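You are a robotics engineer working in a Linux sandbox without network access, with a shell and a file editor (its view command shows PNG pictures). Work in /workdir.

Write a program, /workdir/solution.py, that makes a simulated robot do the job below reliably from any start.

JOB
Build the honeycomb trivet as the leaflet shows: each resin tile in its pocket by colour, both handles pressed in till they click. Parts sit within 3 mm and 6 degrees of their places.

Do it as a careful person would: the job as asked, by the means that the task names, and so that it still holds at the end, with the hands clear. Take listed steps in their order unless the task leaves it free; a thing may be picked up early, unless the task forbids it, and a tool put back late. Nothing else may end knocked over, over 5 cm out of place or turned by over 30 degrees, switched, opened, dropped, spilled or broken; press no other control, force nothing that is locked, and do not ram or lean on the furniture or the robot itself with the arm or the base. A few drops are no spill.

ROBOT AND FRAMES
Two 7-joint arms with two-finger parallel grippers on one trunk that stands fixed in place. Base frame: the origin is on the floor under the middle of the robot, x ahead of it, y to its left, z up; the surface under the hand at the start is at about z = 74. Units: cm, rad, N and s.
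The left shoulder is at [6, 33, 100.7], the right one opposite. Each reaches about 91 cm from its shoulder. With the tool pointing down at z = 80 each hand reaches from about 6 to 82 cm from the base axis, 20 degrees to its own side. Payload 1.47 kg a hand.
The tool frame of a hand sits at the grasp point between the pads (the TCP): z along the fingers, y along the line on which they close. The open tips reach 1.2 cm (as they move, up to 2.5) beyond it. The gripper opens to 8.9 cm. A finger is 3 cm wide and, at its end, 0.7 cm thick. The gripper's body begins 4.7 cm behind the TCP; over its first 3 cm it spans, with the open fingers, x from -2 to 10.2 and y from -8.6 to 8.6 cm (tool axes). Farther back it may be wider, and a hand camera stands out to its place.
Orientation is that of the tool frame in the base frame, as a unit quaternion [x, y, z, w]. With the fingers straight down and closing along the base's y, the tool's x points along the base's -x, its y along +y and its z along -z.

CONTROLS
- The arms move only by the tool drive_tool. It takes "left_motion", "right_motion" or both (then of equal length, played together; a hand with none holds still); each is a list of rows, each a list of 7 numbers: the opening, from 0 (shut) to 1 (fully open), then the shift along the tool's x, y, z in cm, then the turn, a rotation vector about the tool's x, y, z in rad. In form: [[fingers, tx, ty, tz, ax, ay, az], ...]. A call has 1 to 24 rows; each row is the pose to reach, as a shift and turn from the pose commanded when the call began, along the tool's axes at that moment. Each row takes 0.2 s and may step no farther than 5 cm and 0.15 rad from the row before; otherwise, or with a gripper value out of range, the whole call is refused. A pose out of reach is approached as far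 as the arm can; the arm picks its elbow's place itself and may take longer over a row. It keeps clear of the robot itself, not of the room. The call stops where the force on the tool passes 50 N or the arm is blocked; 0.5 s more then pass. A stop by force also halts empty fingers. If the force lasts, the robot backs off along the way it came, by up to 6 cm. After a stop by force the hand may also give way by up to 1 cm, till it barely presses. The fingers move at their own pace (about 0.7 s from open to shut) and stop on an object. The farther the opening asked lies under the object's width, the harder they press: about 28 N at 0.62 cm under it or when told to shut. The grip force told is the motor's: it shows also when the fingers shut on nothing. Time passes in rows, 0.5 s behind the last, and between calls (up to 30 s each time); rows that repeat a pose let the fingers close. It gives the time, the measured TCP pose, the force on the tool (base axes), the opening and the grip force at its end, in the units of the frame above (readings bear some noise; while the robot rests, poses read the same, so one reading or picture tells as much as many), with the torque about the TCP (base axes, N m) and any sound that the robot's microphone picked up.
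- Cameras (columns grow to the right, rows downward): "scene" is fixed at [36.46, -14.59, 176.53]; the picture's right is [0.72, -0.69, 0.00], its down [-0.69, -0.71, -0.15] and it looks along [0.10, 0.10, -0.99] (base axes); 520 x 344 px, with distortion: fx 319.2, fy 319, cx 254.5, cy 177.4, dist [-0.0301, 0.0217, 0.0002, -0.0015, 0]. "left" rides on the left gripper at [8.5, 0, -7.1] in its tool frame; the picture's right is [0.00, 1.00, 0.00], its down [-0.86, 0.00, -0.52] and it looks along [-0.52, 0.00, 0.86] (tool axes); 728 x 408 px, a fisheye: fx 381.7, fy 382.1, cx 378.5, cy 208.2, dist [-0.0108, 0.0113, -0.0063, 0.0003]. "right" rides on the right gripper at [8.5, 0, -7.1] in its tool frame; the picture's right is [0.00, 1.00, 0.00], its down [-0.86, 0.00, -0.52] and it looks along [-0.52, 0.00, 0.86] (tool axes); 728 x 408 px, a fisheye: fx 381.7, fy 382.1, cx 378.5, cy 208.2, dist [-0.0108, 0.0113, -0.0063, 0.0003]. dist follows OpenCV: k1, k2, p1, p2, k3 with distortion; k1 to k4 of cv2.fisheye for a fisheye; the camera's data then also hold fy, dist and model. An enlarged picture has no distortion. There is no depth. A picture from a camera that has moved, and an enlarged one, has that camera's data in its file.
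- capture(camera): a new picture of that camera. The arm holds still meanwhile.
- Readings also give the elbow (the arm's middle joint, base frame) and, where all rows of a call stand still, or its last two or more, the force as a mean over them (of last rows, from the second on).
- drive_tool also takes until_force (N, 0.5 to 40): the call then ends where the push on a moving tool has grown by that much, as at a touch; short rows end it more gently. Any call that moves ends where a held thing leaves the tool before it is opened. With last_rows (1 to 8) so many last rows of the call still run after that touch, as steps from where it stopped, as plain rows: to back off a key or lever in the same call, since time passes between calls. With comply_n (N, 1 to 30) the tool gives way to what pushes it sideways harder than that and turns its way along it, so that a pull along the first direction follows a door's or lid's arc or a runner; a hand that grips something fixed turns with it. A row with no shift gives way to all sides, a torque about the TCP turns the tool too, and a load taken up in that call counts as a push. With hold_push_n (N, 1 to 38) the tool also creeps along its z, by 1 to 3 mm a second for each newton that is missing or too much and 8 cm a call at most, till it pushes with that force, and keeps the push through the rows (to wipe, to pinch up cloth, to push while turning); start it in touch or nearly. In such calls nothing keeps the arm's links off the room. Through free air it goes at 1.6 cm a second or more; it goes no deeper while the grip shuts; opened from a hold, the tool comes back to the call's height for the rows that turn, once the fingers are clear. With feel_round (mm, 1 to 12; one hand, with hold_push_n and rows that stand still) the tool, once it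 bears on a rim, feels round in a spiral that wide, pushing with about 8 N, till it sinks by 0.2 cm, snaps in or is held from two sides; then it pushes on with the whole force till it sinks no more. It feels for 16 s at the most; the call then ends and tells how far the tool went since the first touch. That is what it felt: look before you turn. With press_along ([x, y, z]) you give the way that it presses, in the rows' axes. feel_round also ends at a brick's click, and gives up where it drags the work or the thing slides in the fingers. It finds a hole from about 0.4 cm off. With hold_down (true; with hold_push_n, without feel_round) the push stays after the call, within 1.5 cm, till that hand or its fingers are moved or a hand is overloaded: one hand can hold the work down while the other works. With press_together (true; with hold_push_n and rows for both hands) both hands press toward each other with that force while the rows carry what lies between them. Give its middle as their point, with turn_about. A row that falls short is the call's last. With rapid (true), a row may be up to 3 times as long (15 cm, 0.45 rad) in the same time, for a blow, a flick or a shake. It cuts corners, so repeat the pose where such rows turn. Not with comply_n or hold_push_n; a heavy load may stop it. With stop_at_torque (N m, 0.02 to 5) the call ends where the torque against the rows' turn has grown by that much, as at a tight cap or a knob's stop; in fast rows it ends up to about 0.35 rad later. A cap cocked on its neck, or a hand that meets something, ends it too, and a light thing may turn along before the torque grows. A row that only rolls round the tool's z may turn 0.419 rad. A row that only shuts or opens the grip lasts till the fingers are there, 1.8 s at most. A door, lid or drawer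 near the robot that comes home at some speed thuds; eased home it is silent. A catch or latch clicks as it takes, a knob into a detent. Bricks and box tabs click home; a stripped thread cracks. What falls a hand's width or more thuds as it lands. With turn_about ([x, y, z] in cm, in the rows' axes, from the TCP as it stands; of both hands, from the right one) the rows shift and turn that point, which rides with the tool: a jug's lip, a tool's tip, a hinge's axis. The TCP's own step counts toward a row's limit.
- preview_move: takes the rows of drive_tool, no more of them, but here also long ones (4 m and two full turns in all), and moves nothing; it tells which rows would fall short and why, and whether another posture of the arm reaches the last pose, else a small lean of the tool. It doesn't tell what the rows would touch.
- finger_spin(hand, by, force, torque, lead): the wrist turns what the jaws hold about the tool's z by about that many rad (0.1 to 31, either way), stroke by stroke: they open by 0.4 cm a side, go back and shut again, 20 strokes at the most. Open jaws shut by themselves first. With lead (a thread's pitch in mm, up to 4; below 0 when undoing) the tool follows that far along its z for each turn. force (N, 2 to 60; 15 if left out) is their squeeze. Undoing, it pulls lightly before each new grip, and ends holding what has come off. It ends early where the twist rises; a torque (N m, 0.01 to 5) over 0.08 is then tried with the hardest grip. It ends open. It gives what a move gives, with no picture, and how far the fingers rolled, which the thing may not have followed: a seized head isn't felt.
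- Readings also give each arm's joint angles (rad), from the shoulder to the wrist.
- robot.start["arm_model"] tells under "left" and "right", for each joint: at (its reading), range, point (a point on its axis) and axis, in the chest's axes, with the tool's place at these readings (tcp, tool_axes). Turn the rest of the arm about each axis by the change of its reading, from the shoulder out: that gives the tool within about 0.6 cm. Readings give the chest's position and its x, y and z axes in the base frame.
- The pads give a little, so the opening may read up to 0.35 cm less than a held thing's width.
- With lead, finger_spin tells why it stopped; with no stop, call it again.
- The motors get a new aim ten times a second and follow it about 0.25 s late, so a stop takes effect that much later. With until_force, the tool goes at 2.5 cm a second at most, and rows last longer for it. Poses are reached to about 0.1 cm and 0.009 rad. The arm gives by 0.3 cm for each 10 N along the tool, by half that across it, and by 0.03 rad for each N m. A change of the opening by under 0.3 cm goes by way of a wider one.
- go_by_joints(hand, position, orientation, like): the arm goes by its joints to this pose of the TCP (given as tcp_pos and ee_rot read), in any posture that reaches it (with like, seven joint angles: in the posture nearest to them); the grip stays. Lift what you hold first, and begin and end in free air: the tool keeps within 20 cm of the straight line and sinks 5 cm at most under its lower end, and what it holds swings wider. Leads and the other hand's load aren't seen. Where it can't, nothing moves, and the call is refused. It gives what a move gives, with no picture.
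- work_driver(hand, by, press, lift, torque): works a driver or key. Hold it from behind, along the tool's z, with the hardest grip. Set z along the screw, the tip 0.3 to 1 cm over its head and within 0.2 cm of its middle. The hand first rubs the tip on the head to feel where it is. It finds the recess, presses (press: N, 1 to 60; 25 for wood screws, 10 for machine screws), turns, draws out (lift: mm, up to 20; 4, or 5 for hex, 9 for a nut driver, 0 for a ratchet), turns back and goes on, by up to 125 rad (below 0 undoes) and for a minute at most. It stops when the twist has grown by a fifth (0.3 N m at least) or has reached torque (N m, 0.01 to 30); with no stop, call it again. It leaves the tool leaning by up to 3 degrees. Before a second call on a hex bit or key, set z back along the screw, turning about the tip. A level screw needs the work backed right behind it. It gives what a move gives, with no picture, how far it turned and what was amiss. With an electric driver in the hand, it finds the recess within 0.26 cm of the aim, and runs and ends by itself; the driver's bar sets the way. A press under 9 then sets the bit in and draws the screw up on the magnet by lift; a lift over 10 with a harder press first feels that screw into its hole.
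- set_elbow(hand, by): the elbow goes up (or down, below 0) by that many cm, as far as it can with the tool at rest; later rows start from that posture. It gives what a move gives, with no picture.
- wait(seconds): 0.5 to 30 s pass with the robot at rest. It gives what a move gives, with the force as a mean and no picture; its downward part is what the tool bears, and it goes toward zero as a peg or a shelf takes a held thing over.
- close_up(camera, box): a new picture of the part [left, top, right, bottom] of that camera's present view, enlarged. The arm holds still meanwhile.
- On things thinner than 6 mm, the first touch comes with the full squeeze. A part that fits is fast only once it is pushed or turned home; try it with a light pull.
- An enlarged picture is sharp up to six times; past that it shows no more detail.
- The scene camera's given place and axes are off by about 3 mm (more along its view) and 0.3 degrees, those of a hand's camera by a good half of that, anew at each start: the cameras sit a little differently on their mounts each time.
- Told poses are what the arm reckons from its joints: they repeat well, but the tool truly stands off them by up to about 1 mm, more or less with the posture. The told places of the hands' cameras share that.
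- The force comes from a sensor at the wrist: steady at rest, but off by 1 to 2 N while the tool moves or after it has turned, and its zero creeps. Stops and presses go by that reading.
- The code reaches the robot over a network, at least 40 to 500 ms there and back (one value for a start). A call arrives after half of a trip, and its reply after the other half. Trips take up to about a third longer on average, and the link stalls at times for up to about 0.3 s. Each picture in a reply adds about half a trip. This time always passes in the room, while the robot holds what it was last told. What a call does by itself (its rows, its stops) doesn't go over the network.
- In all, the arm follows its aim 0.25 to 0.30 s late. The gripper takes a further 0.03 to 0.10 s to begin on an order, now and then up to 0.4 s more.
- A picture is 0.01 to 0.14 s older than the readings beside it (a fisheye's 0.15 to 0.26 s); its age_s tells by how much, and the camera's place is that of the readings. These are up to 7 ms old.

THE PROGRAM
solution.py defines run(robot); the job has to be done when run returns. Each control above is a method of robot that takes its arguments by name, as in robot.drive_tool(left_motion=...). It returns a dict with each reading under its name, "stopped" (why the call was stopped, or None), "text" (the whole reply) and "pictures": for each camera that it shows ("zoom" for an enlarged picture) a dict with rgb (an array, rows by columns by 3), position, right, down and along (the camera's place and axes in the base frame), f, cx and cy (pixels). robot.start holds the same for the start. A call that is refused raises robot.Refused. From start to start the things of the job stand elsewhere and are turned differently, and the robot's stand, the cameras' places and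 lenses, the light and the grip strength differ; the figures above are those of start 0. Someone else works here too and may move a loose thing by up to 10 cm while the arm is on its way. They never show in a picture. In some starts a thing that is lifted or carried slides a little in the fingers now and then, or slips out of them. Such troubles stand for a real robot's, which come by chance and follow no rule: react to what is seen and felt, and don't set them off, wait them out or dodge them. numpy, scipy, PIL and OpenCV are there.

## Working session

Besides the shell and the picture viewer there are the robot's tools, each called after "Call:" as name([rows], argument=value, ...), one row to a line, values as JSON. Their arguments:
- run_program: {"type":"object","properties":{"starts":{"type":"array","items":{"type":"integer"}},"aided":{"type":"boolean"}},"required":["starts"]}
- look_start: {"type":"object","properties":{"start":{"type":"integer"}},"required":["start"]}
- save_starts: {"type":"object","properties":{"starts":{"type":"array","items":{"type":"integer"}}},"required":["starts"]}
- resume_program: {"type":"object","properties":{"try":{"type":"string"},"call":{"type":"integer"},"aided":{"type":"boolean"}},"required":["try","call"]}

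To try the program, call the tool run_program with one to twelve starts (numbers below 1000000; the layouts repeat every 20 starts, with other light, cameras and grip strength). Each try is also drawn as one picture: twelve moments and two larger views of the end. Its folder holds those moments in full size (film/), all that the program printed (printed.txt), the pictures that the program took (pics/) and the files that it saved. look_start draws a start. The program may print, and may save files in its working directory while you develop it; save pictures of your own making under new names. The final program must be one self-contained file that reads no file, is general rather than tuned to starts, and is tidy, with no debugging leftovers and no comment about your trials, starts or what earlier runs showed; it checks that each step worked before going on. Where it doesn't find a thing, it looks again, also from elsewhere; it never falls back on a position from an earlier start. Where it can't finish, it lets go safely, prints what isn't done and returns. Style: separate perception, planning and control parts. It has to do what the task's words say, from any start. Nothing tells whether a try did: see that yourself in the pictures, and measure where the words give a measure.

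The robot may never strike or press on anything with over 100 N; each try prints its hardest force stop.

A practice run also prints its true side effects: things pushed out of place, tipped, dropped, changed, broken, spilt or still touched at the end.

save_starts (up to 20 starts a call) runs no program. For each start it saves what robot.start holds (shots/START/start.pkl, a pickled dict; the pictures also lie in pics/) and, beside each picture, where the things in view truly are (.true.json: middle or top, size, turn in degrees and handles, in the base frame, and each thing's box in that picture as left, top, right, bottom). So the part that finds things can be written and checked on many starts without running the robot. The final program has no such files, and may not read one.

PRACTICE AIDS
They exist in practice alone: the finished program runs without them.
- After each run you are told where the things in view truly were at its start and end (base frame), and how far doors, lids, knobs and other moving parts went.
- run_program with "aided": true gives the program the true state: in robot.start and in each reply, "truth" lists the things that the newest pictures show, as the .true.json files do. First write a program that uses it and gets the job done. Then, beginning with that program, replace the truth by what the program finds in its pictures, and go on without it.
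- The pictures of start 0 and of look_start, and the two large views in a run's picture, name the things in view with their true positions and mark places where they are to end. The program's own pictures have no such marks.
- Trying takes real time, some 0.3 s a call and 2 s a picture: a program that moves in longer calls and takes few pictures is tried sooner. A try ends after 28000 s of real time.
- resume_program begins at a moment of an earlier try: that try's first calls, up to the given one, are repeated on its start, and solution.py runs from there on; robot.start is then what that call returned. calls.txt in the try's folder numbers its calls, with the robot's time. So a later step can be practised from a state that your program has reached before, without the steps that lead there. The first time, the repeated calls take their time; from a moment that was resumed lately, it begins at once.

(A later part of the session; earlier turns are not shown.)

```bash
cd /workdir; cat src/d_find.py
```

```text
# ---- Colours -----------------------------------------------------------------

# Shades of each paint: hue and its tolerance in degrees, range of saturation, range of
# brightness. A second shade is the same paint paled by the lamp's glare.
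ANY = (-9, 9)
PAINTS = {
    "red": [(-5, 11, (0.5, 9), ANY), (-4, 11, (0.22, 9), (0.15, 9))],
    "orange": [(-48, 11, (0.7, 9), ANY), (-36, 11, (0.44, 9), (0.15, 9)), (-29, 11, (0.25, 9), (0.22, 9))],
    "yellow": [(-78, 9, (0.52, 9), ANY), (-78, 8, (0.28, 9), (0.2, 9))],
    "green": [(-143, 12, (0.5, 9), ANY), (-137, 10, (0.13, 9), (-0.1, 9))],
    "blue": [(127, 11, (0.35, 9), ANY), (118, 16, (0.15, 9), (0.1, 9))],
    "purple": [(60, 15, (0.16, 9), ANY)],
    "black": [(0, 360, (-9, 0.12), (-9, -0.5))],
    "walnut": [(-30, 14, (0.14, 0.56), (-9, -0.03))],
    "wood": [(-57, 13, (0.14, 0.6), (-0.8, 9))],
    "laundry": [(155, 32, (0.08, 9), (-9, -0.25)), (140, 15, (0.25, 9), ANY), (23, 15, (0.15, 9), ANY)],
}


def colour_cast(view):
    """The tint that a camera gives to the grey table top."""
    features = view.features[::4, ::4][~view.hidden[::4, ::4]]
    tints, cast = features[features[:, 2] > -0.5, :2] + view.cast, np.zeros(2)
    for share in (50, 35, 25):
        gaps = np.linalg.norm(tints - cast, axis=1)
        cast = np.median(tints[gaps <= np.percentile(gaps, share)], 0)
    return cast


def likeness(features, paint):
    """From 0 to 1, how well pixel features agree with a paint."""
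    def within(value, low, high, soft):
        return np.clip(np.minimum(value - low, high - value) / soft + 0.5, 0, 1)

    red, blue, light = np.moveaxis(features, -1, 0)
    angle, saturation = np.degrees(np.arctan2(blue, red)), np.hypot(red, blue)
    return np.max([within(wrap(angle - hue, 360), -tolerance, tolerance, 5)
                   * within(saturation, *saturations, 0.06) * within(light, *lights, 0.2)
                   for hue, tolerance, saturations, lights in PAINTS[paint]], 0).astype(np.float32)


@dataclass
class Part:
    """A loose part: its model, its paint, and spots on it that show that paint."""
    name: str
    model: Model
    paint: str
    spots: np.ndarray

    @property
    def is_tile(self):
        return self.model is TILE

    def solid(self, frame):
        return [transform(frame, piece) for piece in self.model.blocks]

    def lowest(self, frame):
        return np.vstack(self.solid(frame))[:, 2].min()

    def likenesses(self, frame):
        """The poses that are the same as this one by the part's symmetry."""
        count = 6 if self.is_tile else 2
        return [nudged(frame, (0, 0, 0, 0, 0, 2 * math.pi * k / count)) for k in range(count)]

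    def has_fallen(self, frame):
        """Whether it is a handle that lies on its side or on its back."""
        return not self.is_tile and tilt(frame) > 0.7

    def is_on_edge(self, frame):
        return self.is_tile and tilt(frame) > 1.0

    def overlaps(self, frame, other):
        gaps = transform(frame, self.spots)[:, None] - transform(other, self.spots)
        return np.median(np.linalg.norm(gaps, axis=2).min(1)) < 1.2

    def paint_shares(self, frame, views):
        """For each view that shows the part, how much of it has the right colour."""
        shares = []
        for view in views:
            pixels = view.project(transform(frame, self.spots))
            shown = view.shows(pixels)
            if shown.sum() >= 3:
                shares.append(likeness(sample(view.features, pixels[None, shown]), self.paint).mean())
        return shares or [0.0]


TILES = {colour: Part(f"{colour} tile", TILE, colour, np.vstack([ring(1.8, 12), ring(0.8, 4)]))
         for colour in COLOURS}
WALNUT = Part("handle", HANDLE, "walnut", box(np.linspace(-4.5, 4.5, 13), (0,), (-BAR_HEIGHT / 2,)))


# ---- Rough places from pictures of the whole table ---------------------------

class Grid:
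    """A level raster over the table; rows run along x, columns along y."""

    def __init__(self, xs, ys, cell):
        self.origin, self.cell = np.array([xs[0], ys[0]], float), cell
        self.xy = np.stack(np.meshgrid(np.arange(*xs, cell), np.arange(*ys, cell), indexing="ij"), -1)
        self.shape = self.xy.shape[:2]

    def pixels(self, view, z):
        return view.project(np.dstack([self.xy, np.full(self.shape, z)]))

    def cells(self, points):
        index = ((points[..., :2] - self.origin) / self.cell).round().astype(int)
        index = np.clip(index, 0, np.array(self.shape) - 1)
        return index[..., 0], index[..., 1]

    def blend(self, views, images, z):
        """The images laid onto the plane at height z and averaged; steep views count more."""
        total, weight = np.zeros(self.shape), np.zeros(self.shape)
        for view, image in zip(views, images):
            pixels = self.pixels(view, z)
            slant = ((self.xy - view.frame[:2, 3]) ** 2).sum(2) / (view.frame[2, 3] - z) ** 2
            share = view.shows(pixels) / (1 + slant) ** 2
            total += share * sample(image, pixels)
            weight += share
        return (total / (weight + 0.02)).astype(np.float32)

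    def stamp(self, radius, yaw=0.0):
        """Coordinates, in a turned frame, of a square kernel's cells."""
        steps = np.arange(-round(radius / self.cell), round(radius / self.cell) + 1) * self.cell
        x, y = np.meshgrid(steps, steps, indexing="ij")
        return x * math.cos(yaw) + y * math.sin(yaw), y * math.cos(yaw) - x * math.sin(yaw)


TABLE = Grid((20, 96), (-62, 66), 0.25)
BASKET_HEIGHT = 10.0
LEVEL = (1, 1, 0.05, 3e-4, 3e-4, 0.1)     # spread of a pose that lies flat on the table
STEADY = (0.3, 0.3, 0.15, 1e-3, 1e-3, 0.03)    # and of one that was measured before


def mean_over(image, mask):
    return cv2.filter2D(image, -1, (mask / mask.sum()).astype(np.float32),
                        borderType=cv2.BORDER_CONSTANT)


def best_places(layers, count, apart):
    """The best-scoring poses among (score map, z, yaw) layers, with their scores."""
    scores, heights, yaws = (np.full(TABLE.shape, -9.0) for _ in range(3))
    for score, z, yaw in layers:
        better = score > scores
        scores[better], heights[better], yaws[better] = score[better], z, yaw
    places = []
    for _ in range(count):
        cell = np.unravel_index(scores.argmax(), TABLE.shape)
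        places.append((scores[cell], pose((*TABLE.xy[cell], heights[cell]), turn(z=yaws[cell]))))
        scores[np.linalg.norm(TABLE.xy - TABLE.xy[cell], axis=2) < apart] = -9
    return places


def tile_layers(part, views):
    images = [likeness(view.features, part.paint) for view in views]
    radius = np.hypot(*TABLE.stamp(5))
    for z in TABLE_Z + np.array([2.0, 2.9, 4.0, 5.5]):
        seen = TABLE.blend(views, images, z)
        yield mean_over(seen, radius < 2.4) - mean_over(seen, (radius > 3.3) & (radius < 4.5)), z, 0


def handle_layers(part, views):
    images = [likeness(view.features, part.paint) for view in views]
    for z in TABLE_Z + np.array([1.0, 1.9, 3.0, 4.2, 5.3]):
        seen = TABLE.blend(views, images, z)
        for yaw in np.arange(24) * math.pi / 24:
            x, y = TABLE.stamp(7, yaw)
            halves = [mean_over(seen, (abs(x - middle) < 2.4) & (abs(y) < 0.6)) for middle in (-2.4, 2.4)]
            around = (abs(x) < 6.5) & (abs(y) < 2.6) & ((abs(x) > 5.4) | (abs(y) > 1.5))
            yield np.minimum(*halves) - mean_over(seen, around), z + BAR_HEIGHT / 2, yaw


def spot_part(part, views, centre, taken):
    """Rough poses of things with the part's colour and size; likely ones near a centre first."""
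    layers = tile_layers if part.is_tile else handle_layers
    places = [(score - 0.02 * max(distance(frame, centre) - 40, 0), frame)
              for score, frame in best_places(layers(part, views), 8, 4.0)
              if not any(part.overlaps(frame, other) for other in taken)]
    return [frame for score, frame in sorted(places, key=lambda place: -place[0]) if score > 0.25]


def spot_base(views):
    """The base's pose: a wooden slab of its size with dark rims and holes."""
    z = TABLE_Z + BASE_HEIGHT
    wood = TABLE.blend(views, [likeness(view.features, "wood") for view in views], z)
    lines = TABLE.blend(views, [np.minimum(cv2.morphologyEx(
        view.tones[..., 1], cv2.MORPH_BLACKHAT, np.ones((13, 13))), 0.4) for view in views], z)

    def layers():
        for yaw in np.arange(72) * math.pi / 72:
            x, y = TABLE.stamp(16, yaw)
            pocket = np.min([np.max([abs((x - px) * math.cos(a) + (y - py) * math.sin(a))
                                     for a in (0, SIXTH, -SIXTH)], 0)
                             for px, py in POCKETS.values()], 0)
            hole = np.hypot(abs(x) - HOLE_X, abs(y) - LEG_X)
            face = ((abs(x) < BASE_HALF[0] - 0.3) & (abs(y) < BASE_HALF[1] - 0.3)
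                    & (pocket > 3) & (hole > 0.9))
            marks = mean_over(lines, abs(pocket - 2.35) < 0.2) + mean_over(lines, hole < 0.4)
            yield mean_over(wood, face) + 3 * marks - 6 * mean_over(lines, face), z, yaw

    fits = [fit(BASE, frame, views, LEVEL, (0.6, 0.5, 0.3, 0.3))
            for _, frame in best_places(layers(), 3, 3.0)]
    return max(fits, key=lambda found: found.support).frame


def basket_points(views):
    """Points over the laundry basket at its rim's height; it is too plain for stereo."""
    seen = TABLE.blend(views, [likeness(view.features, "laundry") for view in views], TABLE_Z)
    radius = np.hypot(*TABLE.stamp(4))
    area = cv2.morphologyEx((seen > 0.7).astype(np.uint8), cv2.MORPH_CLOSE,
                            (radius < 1.0).astype(np.uint8))
    area = cv2.morphologyEx(ndimage.binary_fill_holes(area).astype(np.uint8), cv2.MORPH_OPEN,
                            (radius < 3.5).astype(np.uint8))
    for contour in cv2.findContours(area, cv2.RETR_EXTERNAL, cv2.CHAIN_APPROX_SIMPLE)[0]:
        cv2.fillConvexPoly(area, cv2.convexHull(contour), 1)
    return np.c_[TABLE.xy[area > 0], np.full((area > 0).sum(), TABLE_Z + BASKET_HEIGHT)]


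def tall_things(views):
    """Points on what stands higher than the parts do: edges on which the views agree."""
    grid = Grid((24, 100), (-66, 70), 0.4)
    images = []
    for view in views:
        detail = cv2.GaussianBlur(view.tones, (0, 0), 1.5) - cv2.GaussianBlur(view.tones, (0, 0), 6)
        power = cv2.GaussianBlur((detail ** 2).sum(2), (0, 0), 6)
        images.append(detail / np.sqrt(power + 0.03 ** 2)[..., None])
    views = [copy.copy(view) for view in views]
    for view in views:
        view.hidden = ndimage.maximum_filter(view.hidden, 21)
    heights = TABLE_Z + np.r_[np.arange(0, 12, 0.4), np.arange(12, 20, 0.3)]
    scores = np.empty((len(heights), *grid.shape), np.float32)
    for score, z in zip(scores, heights):
        total, power, count = np.zeros((*grid.shape, 3)), np.zeros(grid.shape), np.zeros(grid.shape)
        for view, image in zip(views, images):
            pixels = grid.pixels(view, z)
            shown = view.shows(pixels) & (np.linalg.norm(grid.xy - view.frame[:2, 3], axis=2) < 48)
            seen = sample(image, pixels) * shown[..., None]
            total, power, count = total + seen, power + (seen ** 2).sum(2), count + shown
        shared = ((total ** 2).sum(2) - power) / np.maximum(count - 1, 2.5)
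        score[:] = (cv2.GaussianBlur(shared, (0, 0), 1.5)
                    / cv2.GaussianBlur(power + 0.1 * count + 0.1, (0, 0), 1.5))
    best = scores.argmax(0)
    tall = (scores.max(0) > 0.58) & (heights[best] > TABLE_Z + 5.8)
    labels, _ = ndimage.label(tall)
    tall &= np.bincount(labels.ravel())[labels] >= 25
    return np.c_[grid.xy[tall], heights[best][tall]]


def bare_spots(views):
    """Places with no edge round them, where a part can be put down; the handiest first."""
    edges = [(view.edge_distances.min(0) < 2).astype(np.float32) for view in views]
    rough = mean_over(TABLE.blend(views, edges, TABLE_Z), np.hypot(*TABLE.stamp(6)) < 6)
    spots = box(np.arange(36, 64, 2.0), np.arange(-36, 37, 2.0), (TABLE_Z + 1.0,))
    costs = 400 * rough[TABLE.cells(spots)] + np.hypot(spots[:, 0] - 42, spots[:, 1])
    return spots[costs.argsort()]


# ---- Exact poses from close pictures -----------------------------------------

def seed_poses(part, rough, thorough):
    """For each way in which a part may rest, poses of that kind above a rough place."""
    if part.is_tile:
        flat = [turn(z=yaw) for yaw in np.arange(6) * SIXTH / 6]
        kinds = [flat, [turn(*axis) @ rotation for rotation in flat for axis in ring(0.28, 6)],
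                 [turn(z=yaw) @ turn(y=math.pi / 2) for yaw in np.arange(16) * math.pi / 8]]
        if thorough:
            kinds.append([turn(*axis) @ rotation for rotation in flat for axis in ring(0.6, 10)])
    else:
        steps = 4 if thorough else 2
        kinds = [[turn(z=heading(rough) + yaw) @ turn(y=0.15 * pitch) @ turn(x=roll)
                  for yaw in (-0.1, 0, 0.1) for pitch in range(-steps, steps + 1)]
                 for roll in np.arange(2 * steps) * math.pi / steps]
    middle = np.mean(part.model.blocks[0], 0)
    for rotations in kinds:
        frames = [pose(transform(rough, middle), rotation) @ pose(-middle) for rotation in rotations]
        yield [shifted(frame, UP * (TABLE_Z + height - part.lowest(frame)))
               for frame in frames for height in (0, 0.9, 1.8, 2.7, 3.8)]


def slide_seed(part, seed, views, paints):
    """Slides a pose over the table to where edges and colour fit best: (score, pose)."""
    steps = np.linspace(-2, 2, 21)
    shifts = box(steps, steps, (0,))
    on_edges, on_paint, count = np.zeros(len(shifts)), np.zeros(len(shifts)), 0
    for view, paint in zip(views, paints):
        points, normals, _ = (values[::2] for values in outline(part.model, seed, view))
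        moves = view.project(seed[:3, 3] + shifts) - view.project(seed[:3, 3])
        pixels = view.project(transform(seed, np.vstack([points, part.spots]))) + moves[:, None]
        columns, rows = np.moveaxis(np.clip(pixels + 0.5, 0, view.size - 1).astype(int), -1, 0)
        bins = (np.arctan2(normals[:, 1], normals[:, 0]) * EDGE_BINS / math.pi).round().astype(int)
        n = len(points)
        gaps = view.edge_distances[bins % EDGE_BINS, rows[:, :n], columns[:, :n]]
        on_edges += np.maximum(1 - gaps / (0.4 * view.scale(seed[:3, 3])), 0).sum(1)
        on_paint += paint[rows[:, n:], columns[:, n:]].mean(1) / len(views)
        count += n
    scores = on_edges / max(count, 20) + 0.5 * on_paint
    return scores.max(), shifted(seed, shifts[scores.argmax()])


def right_colour(part, frame, views):
    """Whether a tile at this pose has its paint, and no other's more so; a handle's shape tells."""
    if not part.is_tile:
        return True
    best = max(max(rival.paint_shares(frame, views)) for rival in TILES.values())
    return max(part.paint_shares(frame, views)) >= max(best, 0.2)


def fits_near(part, rough, views, thorough=False):
    """Fits of a part from the best seeds round a rough pose."""
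    paints = [likeness(view.features, part.paint) for view in views]
    for seeds in seed_poses(part, rough, thorough):
        slid = sorted((slide_seed(part, seed, views, paints) for seed in seeds),
                      key=lambda seed: -seed[0])
        for _, frame in slid[:5]:
            yield fit(part.model, frame, views, (1, 1, 1, 0.3, 0.3, 0.3))
        for frame in [frame for _, frame in slid if tilt(frame) < 0.01][:2]:
            yield fit(part.model, frame, views, (1, 1, 1, 1e-3, 1e-3, 0.3))


def choose_fit(part, fits, views, taken):
    """The likeliest fit, with its support when each view may be a little off by itself."""
    def merit(found):
        """Parts don't sink into the table, and seldom lie high above it or askew."""
        height = part.lowest(found.frame) - TABLE_Z
        return (found.support - max(0.08 * (height - 1.3), 0.5 * (-0.3 - height), 0)
                - min(tilt(found.frame), 0.05))

    def loosened(found):
        each = [fit(part.model, found.frame, [view], (0.05,) * 3 + (1e-3,) * 3, (0.25, 0.15, 0.1))
                for view in views]
        support = np.average([one.support for one in each], weights=[one.length + 0.1 for one in each])
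        return Fit(found.frame, 0.25 * found.support + 0.75 * support, found.length)

    fits = [found for found in fits if found.length > 30
            and not any(part.overlaps(found.frame, other) for other in taken)]
    return max(map(loosened, sorted(fits, key=merit)[-10:]), key=merit, default=Fit(np.eye(4), 0, 0))


def locate_part(part, rough, views, taken):
    """The part's exact pose near a rough one, or else anywhere in the views; None if it is absent.

    The taken poses are those of its twin.
    """
    fits = list(fits_near(part, rough, views))
    best = choose_fit(part, fits, views, taken)
    if best.support < 0.8:
        for lead in spot_part(part, views, rough, taken)[:2]:
            fits += fits_near(part, lead, views, thorough=True)
        best = choose_fit(part, fits, views, taken)
    found = best.support > (0.6 if part.is_tile else 0.7) and right_colour(part, best.frame, views)
    DEBUG(part.name, found, best.frame[:3, 3], tilt(best.frame), len(fits), best.support, round(best.length))
    return best.frame if found else None


def on_table(base):
    return pose((*base[:2, 3], TABLE_Z + BASE_HEIGHT), turn(z=heading(base)))


def seek_base(base, views, spread):
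    """Fits the base near a guess; where that fails, from guesses all round it."""
    guess = on_table(base)
    best = fit(BASE, guess, views, spread)
    shifts = (0, 0.6, -0.6, 1.2, -1.2)
    for yaw, x, y in itertools.product((0, 0.05, -0.05), shifts, shifts):
        if best.support > 0.7:
            break
        best = max(best, fit(BASE, nudged(guess, (x, y, 0, 0, 0, yaw)), views, spread),
                   key=lambda found: found.support)
    return best


def calibrate(views, base):
    """From pictures of the base: how the camera really sits on its mount, and the base's pose."""
    free = (1, 1, 1, 0.05, 0.05, 0.1)
    fits = [fit(BASE, seek_base(base, [view], LEVEL).frame, [view], free, (0.15, 0.1, 0.08))
            for view in views]
    if min(found.support for found in fits) < 0.5:
        return None
    seen = [inverse(view.frame) @ found.frame for view, found in zip(views, fits)]
    level = on_table(fits[0].frame)
    noise = (0.03, 0.03, 0.04, 0.002, 0.002, 0.001)
    spread = (0.2, 0.2, 0.25, 0.004, 0.004, 0.004, 9, 9, 0.03, 1e-4, 1e-4, 9)

    def errors(step):
        return np.concatenate([difference(nudged(level, step[6:]), nudged(view.told, step[:6]) @ it)
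                               / noise for view, it in zip(views, seen)] + [step / spread])

    result = least_squares(errors, np.zeros(12), x_scale=spread)
    if abs(result.fun).max() > 8:
        return None
    return nudged(np.eye(4), result.x[:6]), nudged(level, result.x[6:])


def orient_base(views, base):
    """Settles which end of the base is which. Only the streaks of its grain tell them apart."""
    xs, ys = np.r_[-12:-8.4:0.25, 8.5:12.1:0.25], np.linspace(-8, 8, 161)
    points = transform(base, box(xs, ys, (0,)).reshape(len(xs), len(ys), 3))
    evidence = 0.0
    for view in views:
        pixels = view.project(points)
        shown = view.shows(pixels)
        slopes = np.diff(sample(view.features, pixels) @ (1, -1, 0), axis=1).clip(-0.03, 0.03)
        evidence += (slopes * shown[:, 1:] * shown[:, :-1]).sum(0) @ np.cos(ys[1:] * math.pi / 2)
    return base if evidence < 0 else nudged(base, (0, 0, 0, 0, 0, math.pi))


def follow_base(base, views):
    """The base's pose near the one it had before, or None if it isn't there."""
    best = seek_base(base, views, STEADY)
    DEBUG(" base", difference(base, best.frame)[:3], best.support, round(best.length))
    return best.frame if best.support > 0.55 else None


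def follow_part(part, guess, views, doubt):
    """The pose of a part that should still be at the guess, or None if it isn't."""
    found = fit(part.model, guess, views, doubt * np.array([0.2, 0.2, 0.1, 0.005, 0.005, 0.03]))
    DEBUG(" pre", difference(guess, found.frame), found.support, round(found.length))
    return found.frame if found.support > 0.5 else None


def locate_held(part, guess, tool, views):
    """The pose of a part between the fingers, where it can only slide and pivot on the pads."""
    across = abs(tool[:3, 1] @ guess[:3, :3]) > 0.7
    best = fit(part.model, guess, views, np.r_[0.1, 0.1, 0.06, np.where(across, 0.005, 0.015)],
               (0.25, 0.15, 0.1, 0.1))
    if best.support < 0.85 or distance(best.frame, guess) > 0.25:
        spread = np.r_[np.where(across, 0.08, 0.3), np.where(across, 0.06, 0.015)]
        pads = nudged(tool, (0, 0, 1.8, 0, 0, 0))
        slides = [nudged(pads, (x, 0, z, 0, pitch, 0)) @ inverse(pads) @ guess for x, z, pitch
                  in itertools.product((-1.2, -0.6, 0, 0.6, 1.2), (0, 0.5), (-0.25, 0, 0.25))]
        best = max([best] + [fit(part.model, frame, views, spread) for frame in slides],
                   key=lambda found: found.support - 0.04 * distance(found.frame, guess))
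    DEBUG(" held", difference(guess, best.frame), best.support, round(best.length))
    return best.frame if best.support > 0.5 and best.length > 3 else None


def looks_seated(part, goal, views, share):
    """Whether at least this share of such a part's outline shows at a seat."""
    found = fit(SEATED_TILE if part.is_tile else part.model, goal, views, STEADY, (0.2, 0.15, 0.1))
    DEBUG("  at", part.name, difference(goal, found.frame), found.support) if found.support < 0.72 or distance(goal, found.frame) > 0.2 else 0
    return found.support > share and distance(found.frame, goal) < 0.3
```

```bash
cd /workdir; cat src/e_plan.py src/f_control.py
```

```text
# =============================================================================
# Planning
# =============================================================================

APPROACH = 4.5      # height from which a part or a seat is approached
LONGEST_STRETCH = 64.0
BOARDS_HEIGHT = 1.8     # of the parts' boards with their racks


@dataclass(frozen=True)
class Reach:
    """What one arm can get to. The sign is 1 for the left arm and -1 for the right one."""
    sign: int

    @property
    def shoulder(self):
        return np.array([6.0, 33.0 * self.sign, 100.7])

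    @property
    def rest(self):
        """A pose that is out of the other arm's way."""
        return pose((42, 54 * self.sign, 106), tool_rotation(1.4 * self.sign))

    def azimuth(self, point):
        x, y, _ = point - self.shoulder
        return math.atan2(y, x)

    @staticmethod
    def wrist(tool):
        return transform(tool, (0, 0, -24.7))

    def stretch(self, tool):
        """Distance from the shoulder to the end of the forearm."""
        wrist = self.wrist(tool) - self.shoulder
        along = wrist @ tool[:3, 2]
        return math.hypot(along, np.linalg.norm(wrist - along * tool[:3, 2]) - 7.6)

    def middle_yaw(self, tool):
        """The yaw at which the last joint stands in the middle of its one turn."""
        return self.azimuth(self.wrist(tool)) + math.pi

    def twist(self, tool):
        return wrap(swing_and_yaw(tool[:3, :3])[1] - self.middle_yaw(tool))

    def strain(self, tool):
        """A cost that grows toward the arm's limits and is infinite beyond them."""
        stretch, twist, wrist = self.stretch(tool), abs(self.twist(tool)), self.wrist(tool)
        if (not 21 < stretch < LONGEST_STRETCH or twist > math.pi - 0.3
                or tool[2, 2] > -0.6 or wrist[0] < 27 or wrist[1] * self.sign < -22):
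            return math.inf
        return (0.08 * max(stretch - 60, 0) ** 2 + 0.1 * max(28 - stretch, 0)
                + 4 * max(twist - 2.35, 0))

    def viewpoint(self, mount, target, away, ahead, aside, twist):
        """A tool pose whose camera sees the target from so far away, at two angles off its z."""
        ray = unit(np.array([-math.sin(ahead), math.tan(aside), math.cos(ahead)]))
        azimuth = self.azimuth(target)
        outward = np.array([math.sin(azimuth), -math.cos(azimuth), 0.0])
        for swing in np.arange(0, 0.9, 0.04):
            rotation = turn(*outward * swing) @ tool_rotation(azimuth + self.sign * twist)
            tool = pose(target - rotation @ (ray * away + mount[:3, 3]), rotation)
            if self.stretch(tool) < LONGEST_STRETCH - 1.5:
                break
        return tool


# ---- Keeping clear of things -------------------------------------------------

@lru_cache(maxsize=None)
def hand_points(opening):
    """Points all over the fingers, densest on their tips, and points over the rest of the hand."""
    dense = np.vstack([lattice(piece, 0.35) for piece in finger_boxes(opening)])
    fingers = [dense[dense[:, 2] > tip_reach(opening) - 1.5]]
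    fingers += [lattice(piece, 1.0) for piece in finger_boxes(opening)]
    return np.vstack(fingers), np.vstack([lattice(piece, 1.5) for piece in body_boxes(opening)])


def hand_blocks(tool, opening):
    return [transform(tool, piece) for piece in finger_boxes(opening) + body_boxes(opening)]


class Clutter:
    """Distances to the things that aren't part of the job, each taken as reaching the table."""

    GRID = Grid((16, 104), (-70, 74), 0.5)
    LEVELS = np.arange(TABLE_Z, TABLE_Z + 32, 0.5, dtype=np.float32)

    def __init__(self, points):
        def depth(mask):
            return np.minimum(self.GRID.cell * cv2.distanceTransform(
                mask.astype(np.uint8), cv2.DIST_L2, 5), 99)

        heights = np.zeros(self.GRID.shape, np.float32)
        np.maximum.at(heights, self.GRID.cells(points), points[:, 2])
        beside = np.array([depth(heights < z) for z in self.LEVELS]) ** 2
        self.field = np.empty_like(beside)
        for level, z in enumerate(self.LEVELS):
            over = (z - self.LEVELS[:level + 1, None, None]) ** 2
            inside = np.minimum(depth(heights >= z), np.maximum(heights + 0.25 - z, 0))
            self.field[level] = np.sqrt((beside[:level + 1] + over).min(0)) - inside

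    def gap(self, points):
        level = np.searchsorted(self.LEVELS[:-1], points[:, 2] - 0.25)
        return self.field[(level, *self.GRID.cells(points))].min()


class Room:
    """The clutter and the convex blocks that a move has to keep clear of."""

    def __init__(self, clutter, blocks):
        self.clutter = clutter
        self.blocks = [(block.min(0) - 2.5, block.max(0) + 2.5,
                        np.unique(ConvexHull(block).equations.round(5), axis=0)) for block in blocks]

    def gap(self, points):
        """Distance to the nearest block, up to 2.5 cm; below zero inside one."""
        gap = 2.5
        for low, high, faces in self.blocks:
            near = points[((points > low) & (points < high)).all(1)]
            gap = (near @ faces[:, :3].T + faces[:, 3]).max(1).min(initial=gap)
        return gap

    def risk(self, tool, opening):
        """A cost for bringing the hand down to this pose; infinite where it can't get there."""
        fingers, body = (transform(tool, points) for points in hand_points(round(opening, 1)))
        near, far = (min(self.gap(points + way_out(tool) * height) for height in (0, 1.5))
                     for points in (fingers, body))
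        far = min(far, body[:, 2].min() - TABLE_Z - BOARDS_HEIGHT)
        if near < 0.05 or far < 0.4:
            return math.inf
        return (2 * max(0.5 - near, 0) + max(1.5 - far, 0)
                + 0.25 * max(2.2 - self.clutter.gap(np.vstack([fingers, body])), 0) ** 2)

    def is_clear(self, points):
        return self.gap(points) > 1.2 and self.clutter.gap(points) > 1.5

    def vacant(self, spots):
        """Those of the spots on the table that have room round them."""
        disc = np.vstack([ring(6.0, 16), ring(3.0, 8), ring(0.0, 1)])
        return [spot for spot in spots if self.is_clear(spot + disc)]


def way_out(tool):
    """The most upward direction in the plane of the pads."""
    return unit(UP - tool[:3, 1] * tool[2, 1])


def above(tool, height=APPROACH):
    return shifted(tool, way_out(tool) * height)


def glide(reach, start, end, step, twist=None):
    """Even steps between two tool poses, turning the way that the last joint allows."""
    (swing0, yaw0), (swing1, _) = swing_and_yaw(start[:3, :3]), swing_and_yaw(end[:3, :3])
    near = reach.middle_yaw(start) + (reach.twist(start) if twist is None else twist)
    yaw0, yaw1 = near + wrap(yaw0 - near), reach.middle_yaw(end) + reach.twist(end)
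    angle = abs(yaw1 - yaw0) + np.linalg.norm(swing1 - swing0)
    count = max(1, math.ceil(max(distance(start, end) / step, angle / 0.14)))
    states = np.linspace([*start[:3, 3], *swing0, yaw0], [*end[:3, 3], *swing1, yaw1], count + 1)
    return [pose(state[:3], turn(*state[3:6]) @ tool_rotation(state[6])) for state in states[1:]]


def route(reach, room, start, end, points):
    """Waypoints that carry these tool-frame points over everything, as low as will do."""
    for height in np.arange(min(start[2, 3], end[2, 3]), TABLE_Z + 36, 1.5):
        first, last = (shifted(tool, UP * max(height - tool[2, 3], 0)) for tool in (start, end))
        swept = (transform(tool, points) for tool in glide(reach, first, last, 2.0))
        if height > TABLE_Z + 20 or all(
                cloud[:, 2].min() > TABLE_Z + BOARDS_HEIGHT + 1 and room.is_clear(cloud) for cloud in swept):
            return [first] * (distance(start, first) > 0) + [last] * (distance(last, end) > 0) + [end]
    return [end]


# ---- Choosing a grip ---------------------------------------------------------

DEEP_GRIP, SHALLOW_GRIP, BAR_GRIP = 1.05, 0.55, 1.2
LEANS = (0.0, 0.15, -0.15, 0.3, -0.3, 0.42, -0.42, 0.54, -0.54, 0.66, -0.66)
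RELEASE_SLACK = 0.6


@dataclass
class Grip:
    tool: np.ndarray        # the tool's pose in the part's frame
    width: float
    slack: float            # how much wider the fingers are as they come down
    cost: float
    drop: float = 0.0       # the part is let go so far above its seat


def pinch(rotation, lean, width, point):
    """A leaning tool pose whose finger tips, or their lower corners, reach down to a point."""
    share = np.clip(lean / 0.5, -1, 1)
    tip = (0.7 * FINGER_HALF * -share, 0, tip_reach(width))
    overhang = (FINGER_HALF - abs(tip[0])) * abs(math.sin(lean))
    return pose(point - rotation[:, 2] * overhang, rotation @ turn(y=lean)) @ inverse(pose(tip))


def tile_grips():
    """Across two flats. No finger fits between seated tiles, so there the rim alone is held."""
    for lean, slack in itertools.product(LEANS, (1.6, 0.8)):
        for depth, cost, drop in ((DEEP_GRIP, 0.0, 0.0), (SHALLOW_GRIP, 2.0, SHALLOW_GRIP + 0.08)):
            tool = pinch(tool_rotation(math.pi / 2), lean, TILE_ACROSS, -UP * depth)
            yield Grip(tool, TILE_ACROSS, slack, cost + (1 + cost) * abs(lean) + 0.4 * (slack < 1), drop)


def bar_grips():
    """Across the bar's width, from its top."""
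    for lean, x in itertools.product(LEANS, (0.0, 1.4, -1.4, 2.4, -2.4)):
        for depth, slack, cost in ((BAR_GRIP, 1.6, 0.0), (BAR_GRIP - 0.3, 0.9, 0.3)):
            point = np.array([x, 0, -depth - 1.2 * abs(lean)])
            yield Grip(pinch(tool_rotation(0), lean, BAR_WIDTH, point), BAR_WIDTH, slack,
                       cost + 1.5 * abs(lean) + 0.4 * abs(x))


def leg_grips():
    """On a leg of a fallen handle; a lean keeps the tips off what the pegs touch."""
    for x, camera, lean in itertools.product((-LEG_X, LEG_X), (1, -1), (0.42, 0.25, 0.0)):
        rotation = turn(x=-math.pi / 2) @ tool_rotation(-camera * math.pi / 2, camera * lean)
        corner = (-camera * FINGER_HALF, 0, tip_reach(2 * LEG_RADIUS))
        point = (x, -0.55, -BAR_HEIGHT - 0.22 - 1.35 * math.tan(lean))
        yield Grip(pose(point, rotation) @ inverse(pose(corner)), 2 * LEG_RADIUS, 1.4, 2.1 - 5 * lean)


def lifting_grips():
    """All that will lift a fallen handle: also a leg from its peg, or the bar between the legs."""
    yield from leg_grips()
    for x, camera, lean in itertools.product((-LEG_X, LEG_X), (1, -1), (0.6, 0.9, 1.2)):
        rotation = turn(x=-math.pi / 2) @ tool_rotation(-camera * math.pi / 2, -camera * lean)
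        point = (x, 0, -BAR_HEIGHT - 0.22 - BAR_WIDTH / 2 / math.tan(lean))
        yield Grip(pose(point, rotation) @ pose(-UP * tip_reach(2 * LEG_RADIUS)), 2 * LEG_RADIUS, 1.4, 0.5)
    for yaw, lean in itertools.product((0, math.pi), LEANS):
        tool = pinch(turn(x=-math.pi / 2) @ tool_rotation(yaw), lean, BAR_HEIGHT,
                     np.array([0, -0.55, -BAR_HEIGHT / 2]))
        yield Grip(tool, BAR_HEIGHT, 1.2, 0.3 + 2 * abs(lean))


def grips_for(part, frame):
    return tile_grips() if part.is_tile else leg_grips() if part.has_fallen(frame) else bar_grips()


def best_frame(reach, room, frames, grip, slack, lift=0.0):
    """Of several poses of a part, the one where this grip is easiest: (cost, pose)."""
    best = math.inf, None
    for frame in frames:
        tool = shifted(frame @ grip.tool, UP * lift)
        cost = max(reach.strain(tool), reach.strain(above(tool)))
        if cost < best[0]:
            cost += room.risk(tool, grip.width + slack)
        if cost < best[0]:
            best = cost, frame
    return best


@dataclass
class Move:
    """One arm takes a part at its source pose and brings it to its goal pose."""
    reach: Reach
    grip: Grip
    source: np.ndarray
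    goal: np.ndarray
    cost: float


def plan_move(reaches, room, part, frame, goals, room_at_source=None, grips=None):
    """The easiest way to bring a part to one of the goals, or None."""
    def choices(frames):
        """Their likenesses in which the pads stay above a board or the table under the part."""
        pads = transform(grip.tool, np.vstack(finger_boxes(grip.width)[::3]))
        return [like for one in frames for like in part.likenesses(one)
                if transform(like, pads)[:, 2].min() > min(part.lowest(like) + 0.1, TABLE_Z + BOARDS_HEIGHT)]

    best, lowest = None, math.inf
    grips = sorted(grips or grips_for(part, frame), key=lambda grip: grip.cost)
    for grip, reach in itertools.product(grips, reaches):
        if grip.cost >= lowest:
            break
        taking, source = best_frame(reach, room_at_source or room, choices([frame]), grip, grip.slack)
        if grip.cost + taking < lowest:
            placing, goal = best_frame(reach, room, choices(goals), grip, RELEASE_SLACK, grip.drop)
            if grip.cost + taking + placing < lowest:
                lowest = grip.cost + taking + placing
                best = Move(reach, grip, source, goal, lowest)
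    return best


def plan_landing(reach, room, part, grip, goal, frame):
    """For a part in the hand: the likeness of its goal to go to, and the height to let go at."""
    likes = sorted(part.likenesses(goal), key=lambda like: abs(like - frame)[:3, :3].sum())
    for drop in (0.0, 0.4, 0.5, 0.6, 0.7, 0.8, 1.0, 1.2) if part.is_tile else (0.0,):
        for choice in (likes[:1], likes[1:]):
            _, best = best_frame(reach, room, choice, grip, RELEASE_SLACK, drop)
            if best is not None:
                return best, drop
    return None, 0.0


def plan_handover(reaches, room, part, frame, goals):
    """Two moves that stand a lying handle up: one hand holds it out, the other takes its bar."""
    plans = []
    for (giver, taker), yaw in itertools.product(itertools.permutations(reaches), (0.0, 0.4, -0.4)):
        meeting = pose((46, 0, TABLE_Z + 12), turn(z=yaw) @ turn(x=0.56 * giver.sign))
        giving = plan_move([giver], room, part, frame, [meeting])
        if giving:
            hand = hand_blocks(giving.goal @ giving.grip.tool, giving.grip.width + RELEASE_SLACK)
            taking = plan_move([taker], room, part, meeting, goals, Room(room.clutter, hand))
            if taking:
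                plans.append((giving.cost + taking.cost + abs(yaw), giving, taking))
    return min(plans, key=lambda plan: plan[0])[1:] if plans else None


def plan_relay(reaches, room, part, frame, spots):
    """A move to a free place, for a part that can't be brought to its seat from where it is.

    A fallen handle is laid on its side, or so near to that that it rolls there.
    """
    fallen = part.has_fallen(frame)
    poses = [pose(rotation=turn(z=yaw) @ turn(x=roll)) for roll in ((math.pi / 2, 2.15) if fallen else (0,))
             for yaw in np.arange(4) * math.pi / 2]
    for spot in room.vacant(spots)[:24:3]:
        goals = [shifted(goal, spot - UP * part.lowest(goal)) for goal in poses]
        move = plan_move(reaches, room, part, frame, goals, grips=lifting_grips() if fallen else None)
        if move:
            return move
    return None


def plan_press(reaches, room, point):
    """An arm and a pose that set the shut finger tips on a point: (reach, pose)."""
    frames = [pose(point, turn(z=yaw)) for yaw in np.arange(12) * SIXTH / 2]
    options = []
    for reach, lean in itertools.product(reaches, (0.0, 0.3, -0.3, 0.5, -0.5)):
        corner = (-FINGER_HALF * np.sign(lean), 0, tip_reach(0))
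        grip = Grip(pose(rotation=tool_rotation(0, lean)) @ inverse(pose(corner)), 0.0, 0.0, abs(lean))
        cost, frame = best_frame(reach, room, frames, grip, 0.0, 0.2)
        if frame is not None:
            options.append((cost + 2 * grip.cost, reach, frame @ grip.tool))
    return min(options, key=lambda option: option[0])[1:] if options else None


def plan_topple(reaches, room, frame):
    """A stroke of the shut finger tips that tips a tile off its edge: (reach, start, end)."""
    corners = transform(frame, TILE_BLOCK)
    top = np.array([*corners.mean(0)[:2], corners[:, 2].max() - 1.0])
    across = unit(frame[:3, 2] * (1, 1, 0))
    for way in sorted((across, -across), key=lambda way: -room.clutter.gap(corners + 4 * way)):
        press = plan_press(reaches, room, top - 3.5 * way)
        if press:
            return *press, shifted(press[1], 4.5 * way)
    return None


# =============================================================================
# Control
# =============================================================================

class Setback(Exception):
    """A step didn't work; the job looks again and goes on from what it finds."""


class FellShort(Setback):
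    """The arm didn't get to a pose in its present posture."""


class Rig:
    """The robot's calls. Every reply brings both arms' readings up to date."""

    def __init__(self, robot):
        self.robot = robot
        self.sounds = ""
        self.arms = [Arm(self, "left", Reach(1)), Arm(self, "right", Reach(-1))]

    def call(self, name, **arguments):
        try:
            reply = getattr(self.robot, name)(**arguments)
        except self.robot.Refused as refusal:
            raise Setback(f"{name} was refused: {refusal}") from refusal
        for arm in self.arms:
            arm.read(reply)
        self.sounds += str(reply.get("heard") or "")
        DEBUG("  ~", name, reply.get("heard"), reply["stopped"]) if reply.get("heard") or (reply["stopped"] and "until_force" not in arguments) else 0
        return reply

    @property
    def clicked(self):
        """Whether a catch was heard to take, and not to pop open again."""
        return self.sounds.rfind("snap") > self.sounds.rfind("pop")


class Arm:
    """One arm with its hand and its camera."""

    ROWS = 22
    POSTURE = [-0.5, -0.1, 0.0, 1.8, 0.0, 1.4, -2.2]    # elbow up, upper arm untwisted

    def __init__(self, rig, side, reach):
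        self.rig, self.side, self.reach = rig, side, reach
        self.read(rig.robot.start)
        self.asked = self.opening
        self.aim, self.readings = self.tool, 1
        self.still, self.posed = True, False
        self.correction, self.cast = np.eye(4), None
        self.lens = View(rig.robot.start["pictures"][side])
        self.mount = inverse(self.tool) @ self.lens.told

    def read(self, reply):
        if f"{self.side}_tcp_pos" in reply:
            self.tool = pose(reply[f"{self.side}_tcp_pos"],
                             Rotation.from_quat(reply[f"{self.side}_ee_rot"]).as_matrix())
            self.opening = reply[f"{self.side}_opening"]
            self.joints = reply[f"{self.side}_joint angles"]
            self.twist = self.joints[6] * self.reach.sign

    def drive(self, tools, **options):
        """Plays poses as rows. Those count from the commanded pose, which is kept track of."""
        rows = [[min(self.asked / FULL_OPENING, 1.0), *difference(self.aim, tool).tolist()]
                for tool in tools]
        reply = self.rig.call("drive_tool", **{f"{self.side}_motion": rows}, **options)
        self.aim, self.still = tools[-1], False
        if reply["stopped"]:
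            self.aim, self.readings = self.tool, 0
        return reply

    def move(self, *waypoints, step=4.8):
        """Moves through free air and checks that the tool got there."""
        waypoints = list(waypoints)
        while waypoints:
            tools = []
            while waypoints and len(tools) < self.ROWS:
                start, twist = (tools[-1], None) if tools else (self.aim, self.twist)
                tools += glide(self.reach, start, waypoints[0], step, twist)
                if len(tools) <= self.ROWS:
                    waypoints.pop(0)
            tools = tools[:self.ROWS]
            stopped = self.drive(tools + tools[-1:] * 2)["stopped"]
            miss = difference(self.aim, self.tool)
            size = max(np.linalg.norm(miss[:3]), 20 * np.linalg.norm(miss[3:]))
            self.readings = min(self.readings + 1, 3) if size < 0.4 else 1
            self.aim = nudged(self.aim, miss / self.readings)
            if stopped:
                raise Setback(stopped.split(";")[0])
            if size > 1.5:
                self.posed = False
                raise FellShort(f"the {self.side} hand fell short")

    def settle(self, tool, tolerance):
        """Moves to a pose near by; each move lands a little differently, so it tries again."""
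        for _ in range(5):
            self.move(tool, step=2.0)
            miss = transform(self.tool, (0, 0, 4)) - transform(tool, (0, 0, 4))
            if np.linalg.norm(miss * (1, 1, 0.5)) < tolerance:
                break

    def feel(self, tool, force, step=0.15):
        """Creeps toward a pose, but no farther than to a touch with this force."""
        step = max(step, distance(self.aim, tool) / self.ROWS)
        return self.drive(glide(self.reach, self.aim, tool, step), until_force=force)

    def work_in(self, force):
        """Pushes down and feels round until what is held sinks or snaps in."""
        self.drive([self.aim] * 3, hold_push_n=force, feel_round=3,
                   press_along=(-self.tool[2, :3]).tolist())
        self.aim, self.readings = self.tool, 0

    def rise(self):
        self.move(above(self.aim), step=1.5)

    def fingers(self, opening):
        self.asked = float(np.clip(opening, 0, FULL_OPENING))
        self.drive([self.aim] * 2)

    @property
    def holds(self):
        return self.opening > self.asked + 0.35

    def wound_up(self, limit):
        """Whether the upper arm has twisted so far, as it does bit by bit over many moves."""
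        return not self.posed or abs(self.joints[2]) > limit

    def untwist(self):
        """At its resting place, takes up the posture from which the whole table is reached."""
        rest, self.posed = self.reach.rest, True
        self.rig.call("go_by_joints", hand=self.side, position=rest[:3, 3].tolist(), like=self.POSTURE,
                      orientation=Rotation.from_matrix(rest[:3, :3]).as_quat().tolist())
        self.aim, self.readings = self.tool, 1

    def view(self, picture):
        hand = hand_blocks(self.tool, self.opening)[:10]
        if self.cast is None:
            self.cast = colour_cast(View(picture, hand))
        return View(picture, hand, self.correction, self.cast)

    def come_to_rest(self):
        if not self.still:
            self.rig.call("wait", seconds=0.6)
            self.still = True

    def capture(self):
        self.come_to_rest()
        return self.view(self.rig.call("capture", camera=self.side)["pictures"][self.side])

    def zoom(self, point, radius):
        """An enlarged picture of a ball round a point."""
        self.come_to_rest()
        self.lens.frame = self.tool @ self.mount
        half = min(radius * self.lens.scale(point), self.lens.size[1] / 2 - 1)
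        middle = np.clip(self.lens.project(point), half, self.lens.size - half)
        corner = (middle - half).astype(int)
        frame = [*corner.tolist(), *(corner + int(2 * half)).tolist()]
        return self.view(self.rig.call("close_up", camera=self.side, box=frame)["pictures"]["zoom"])
```

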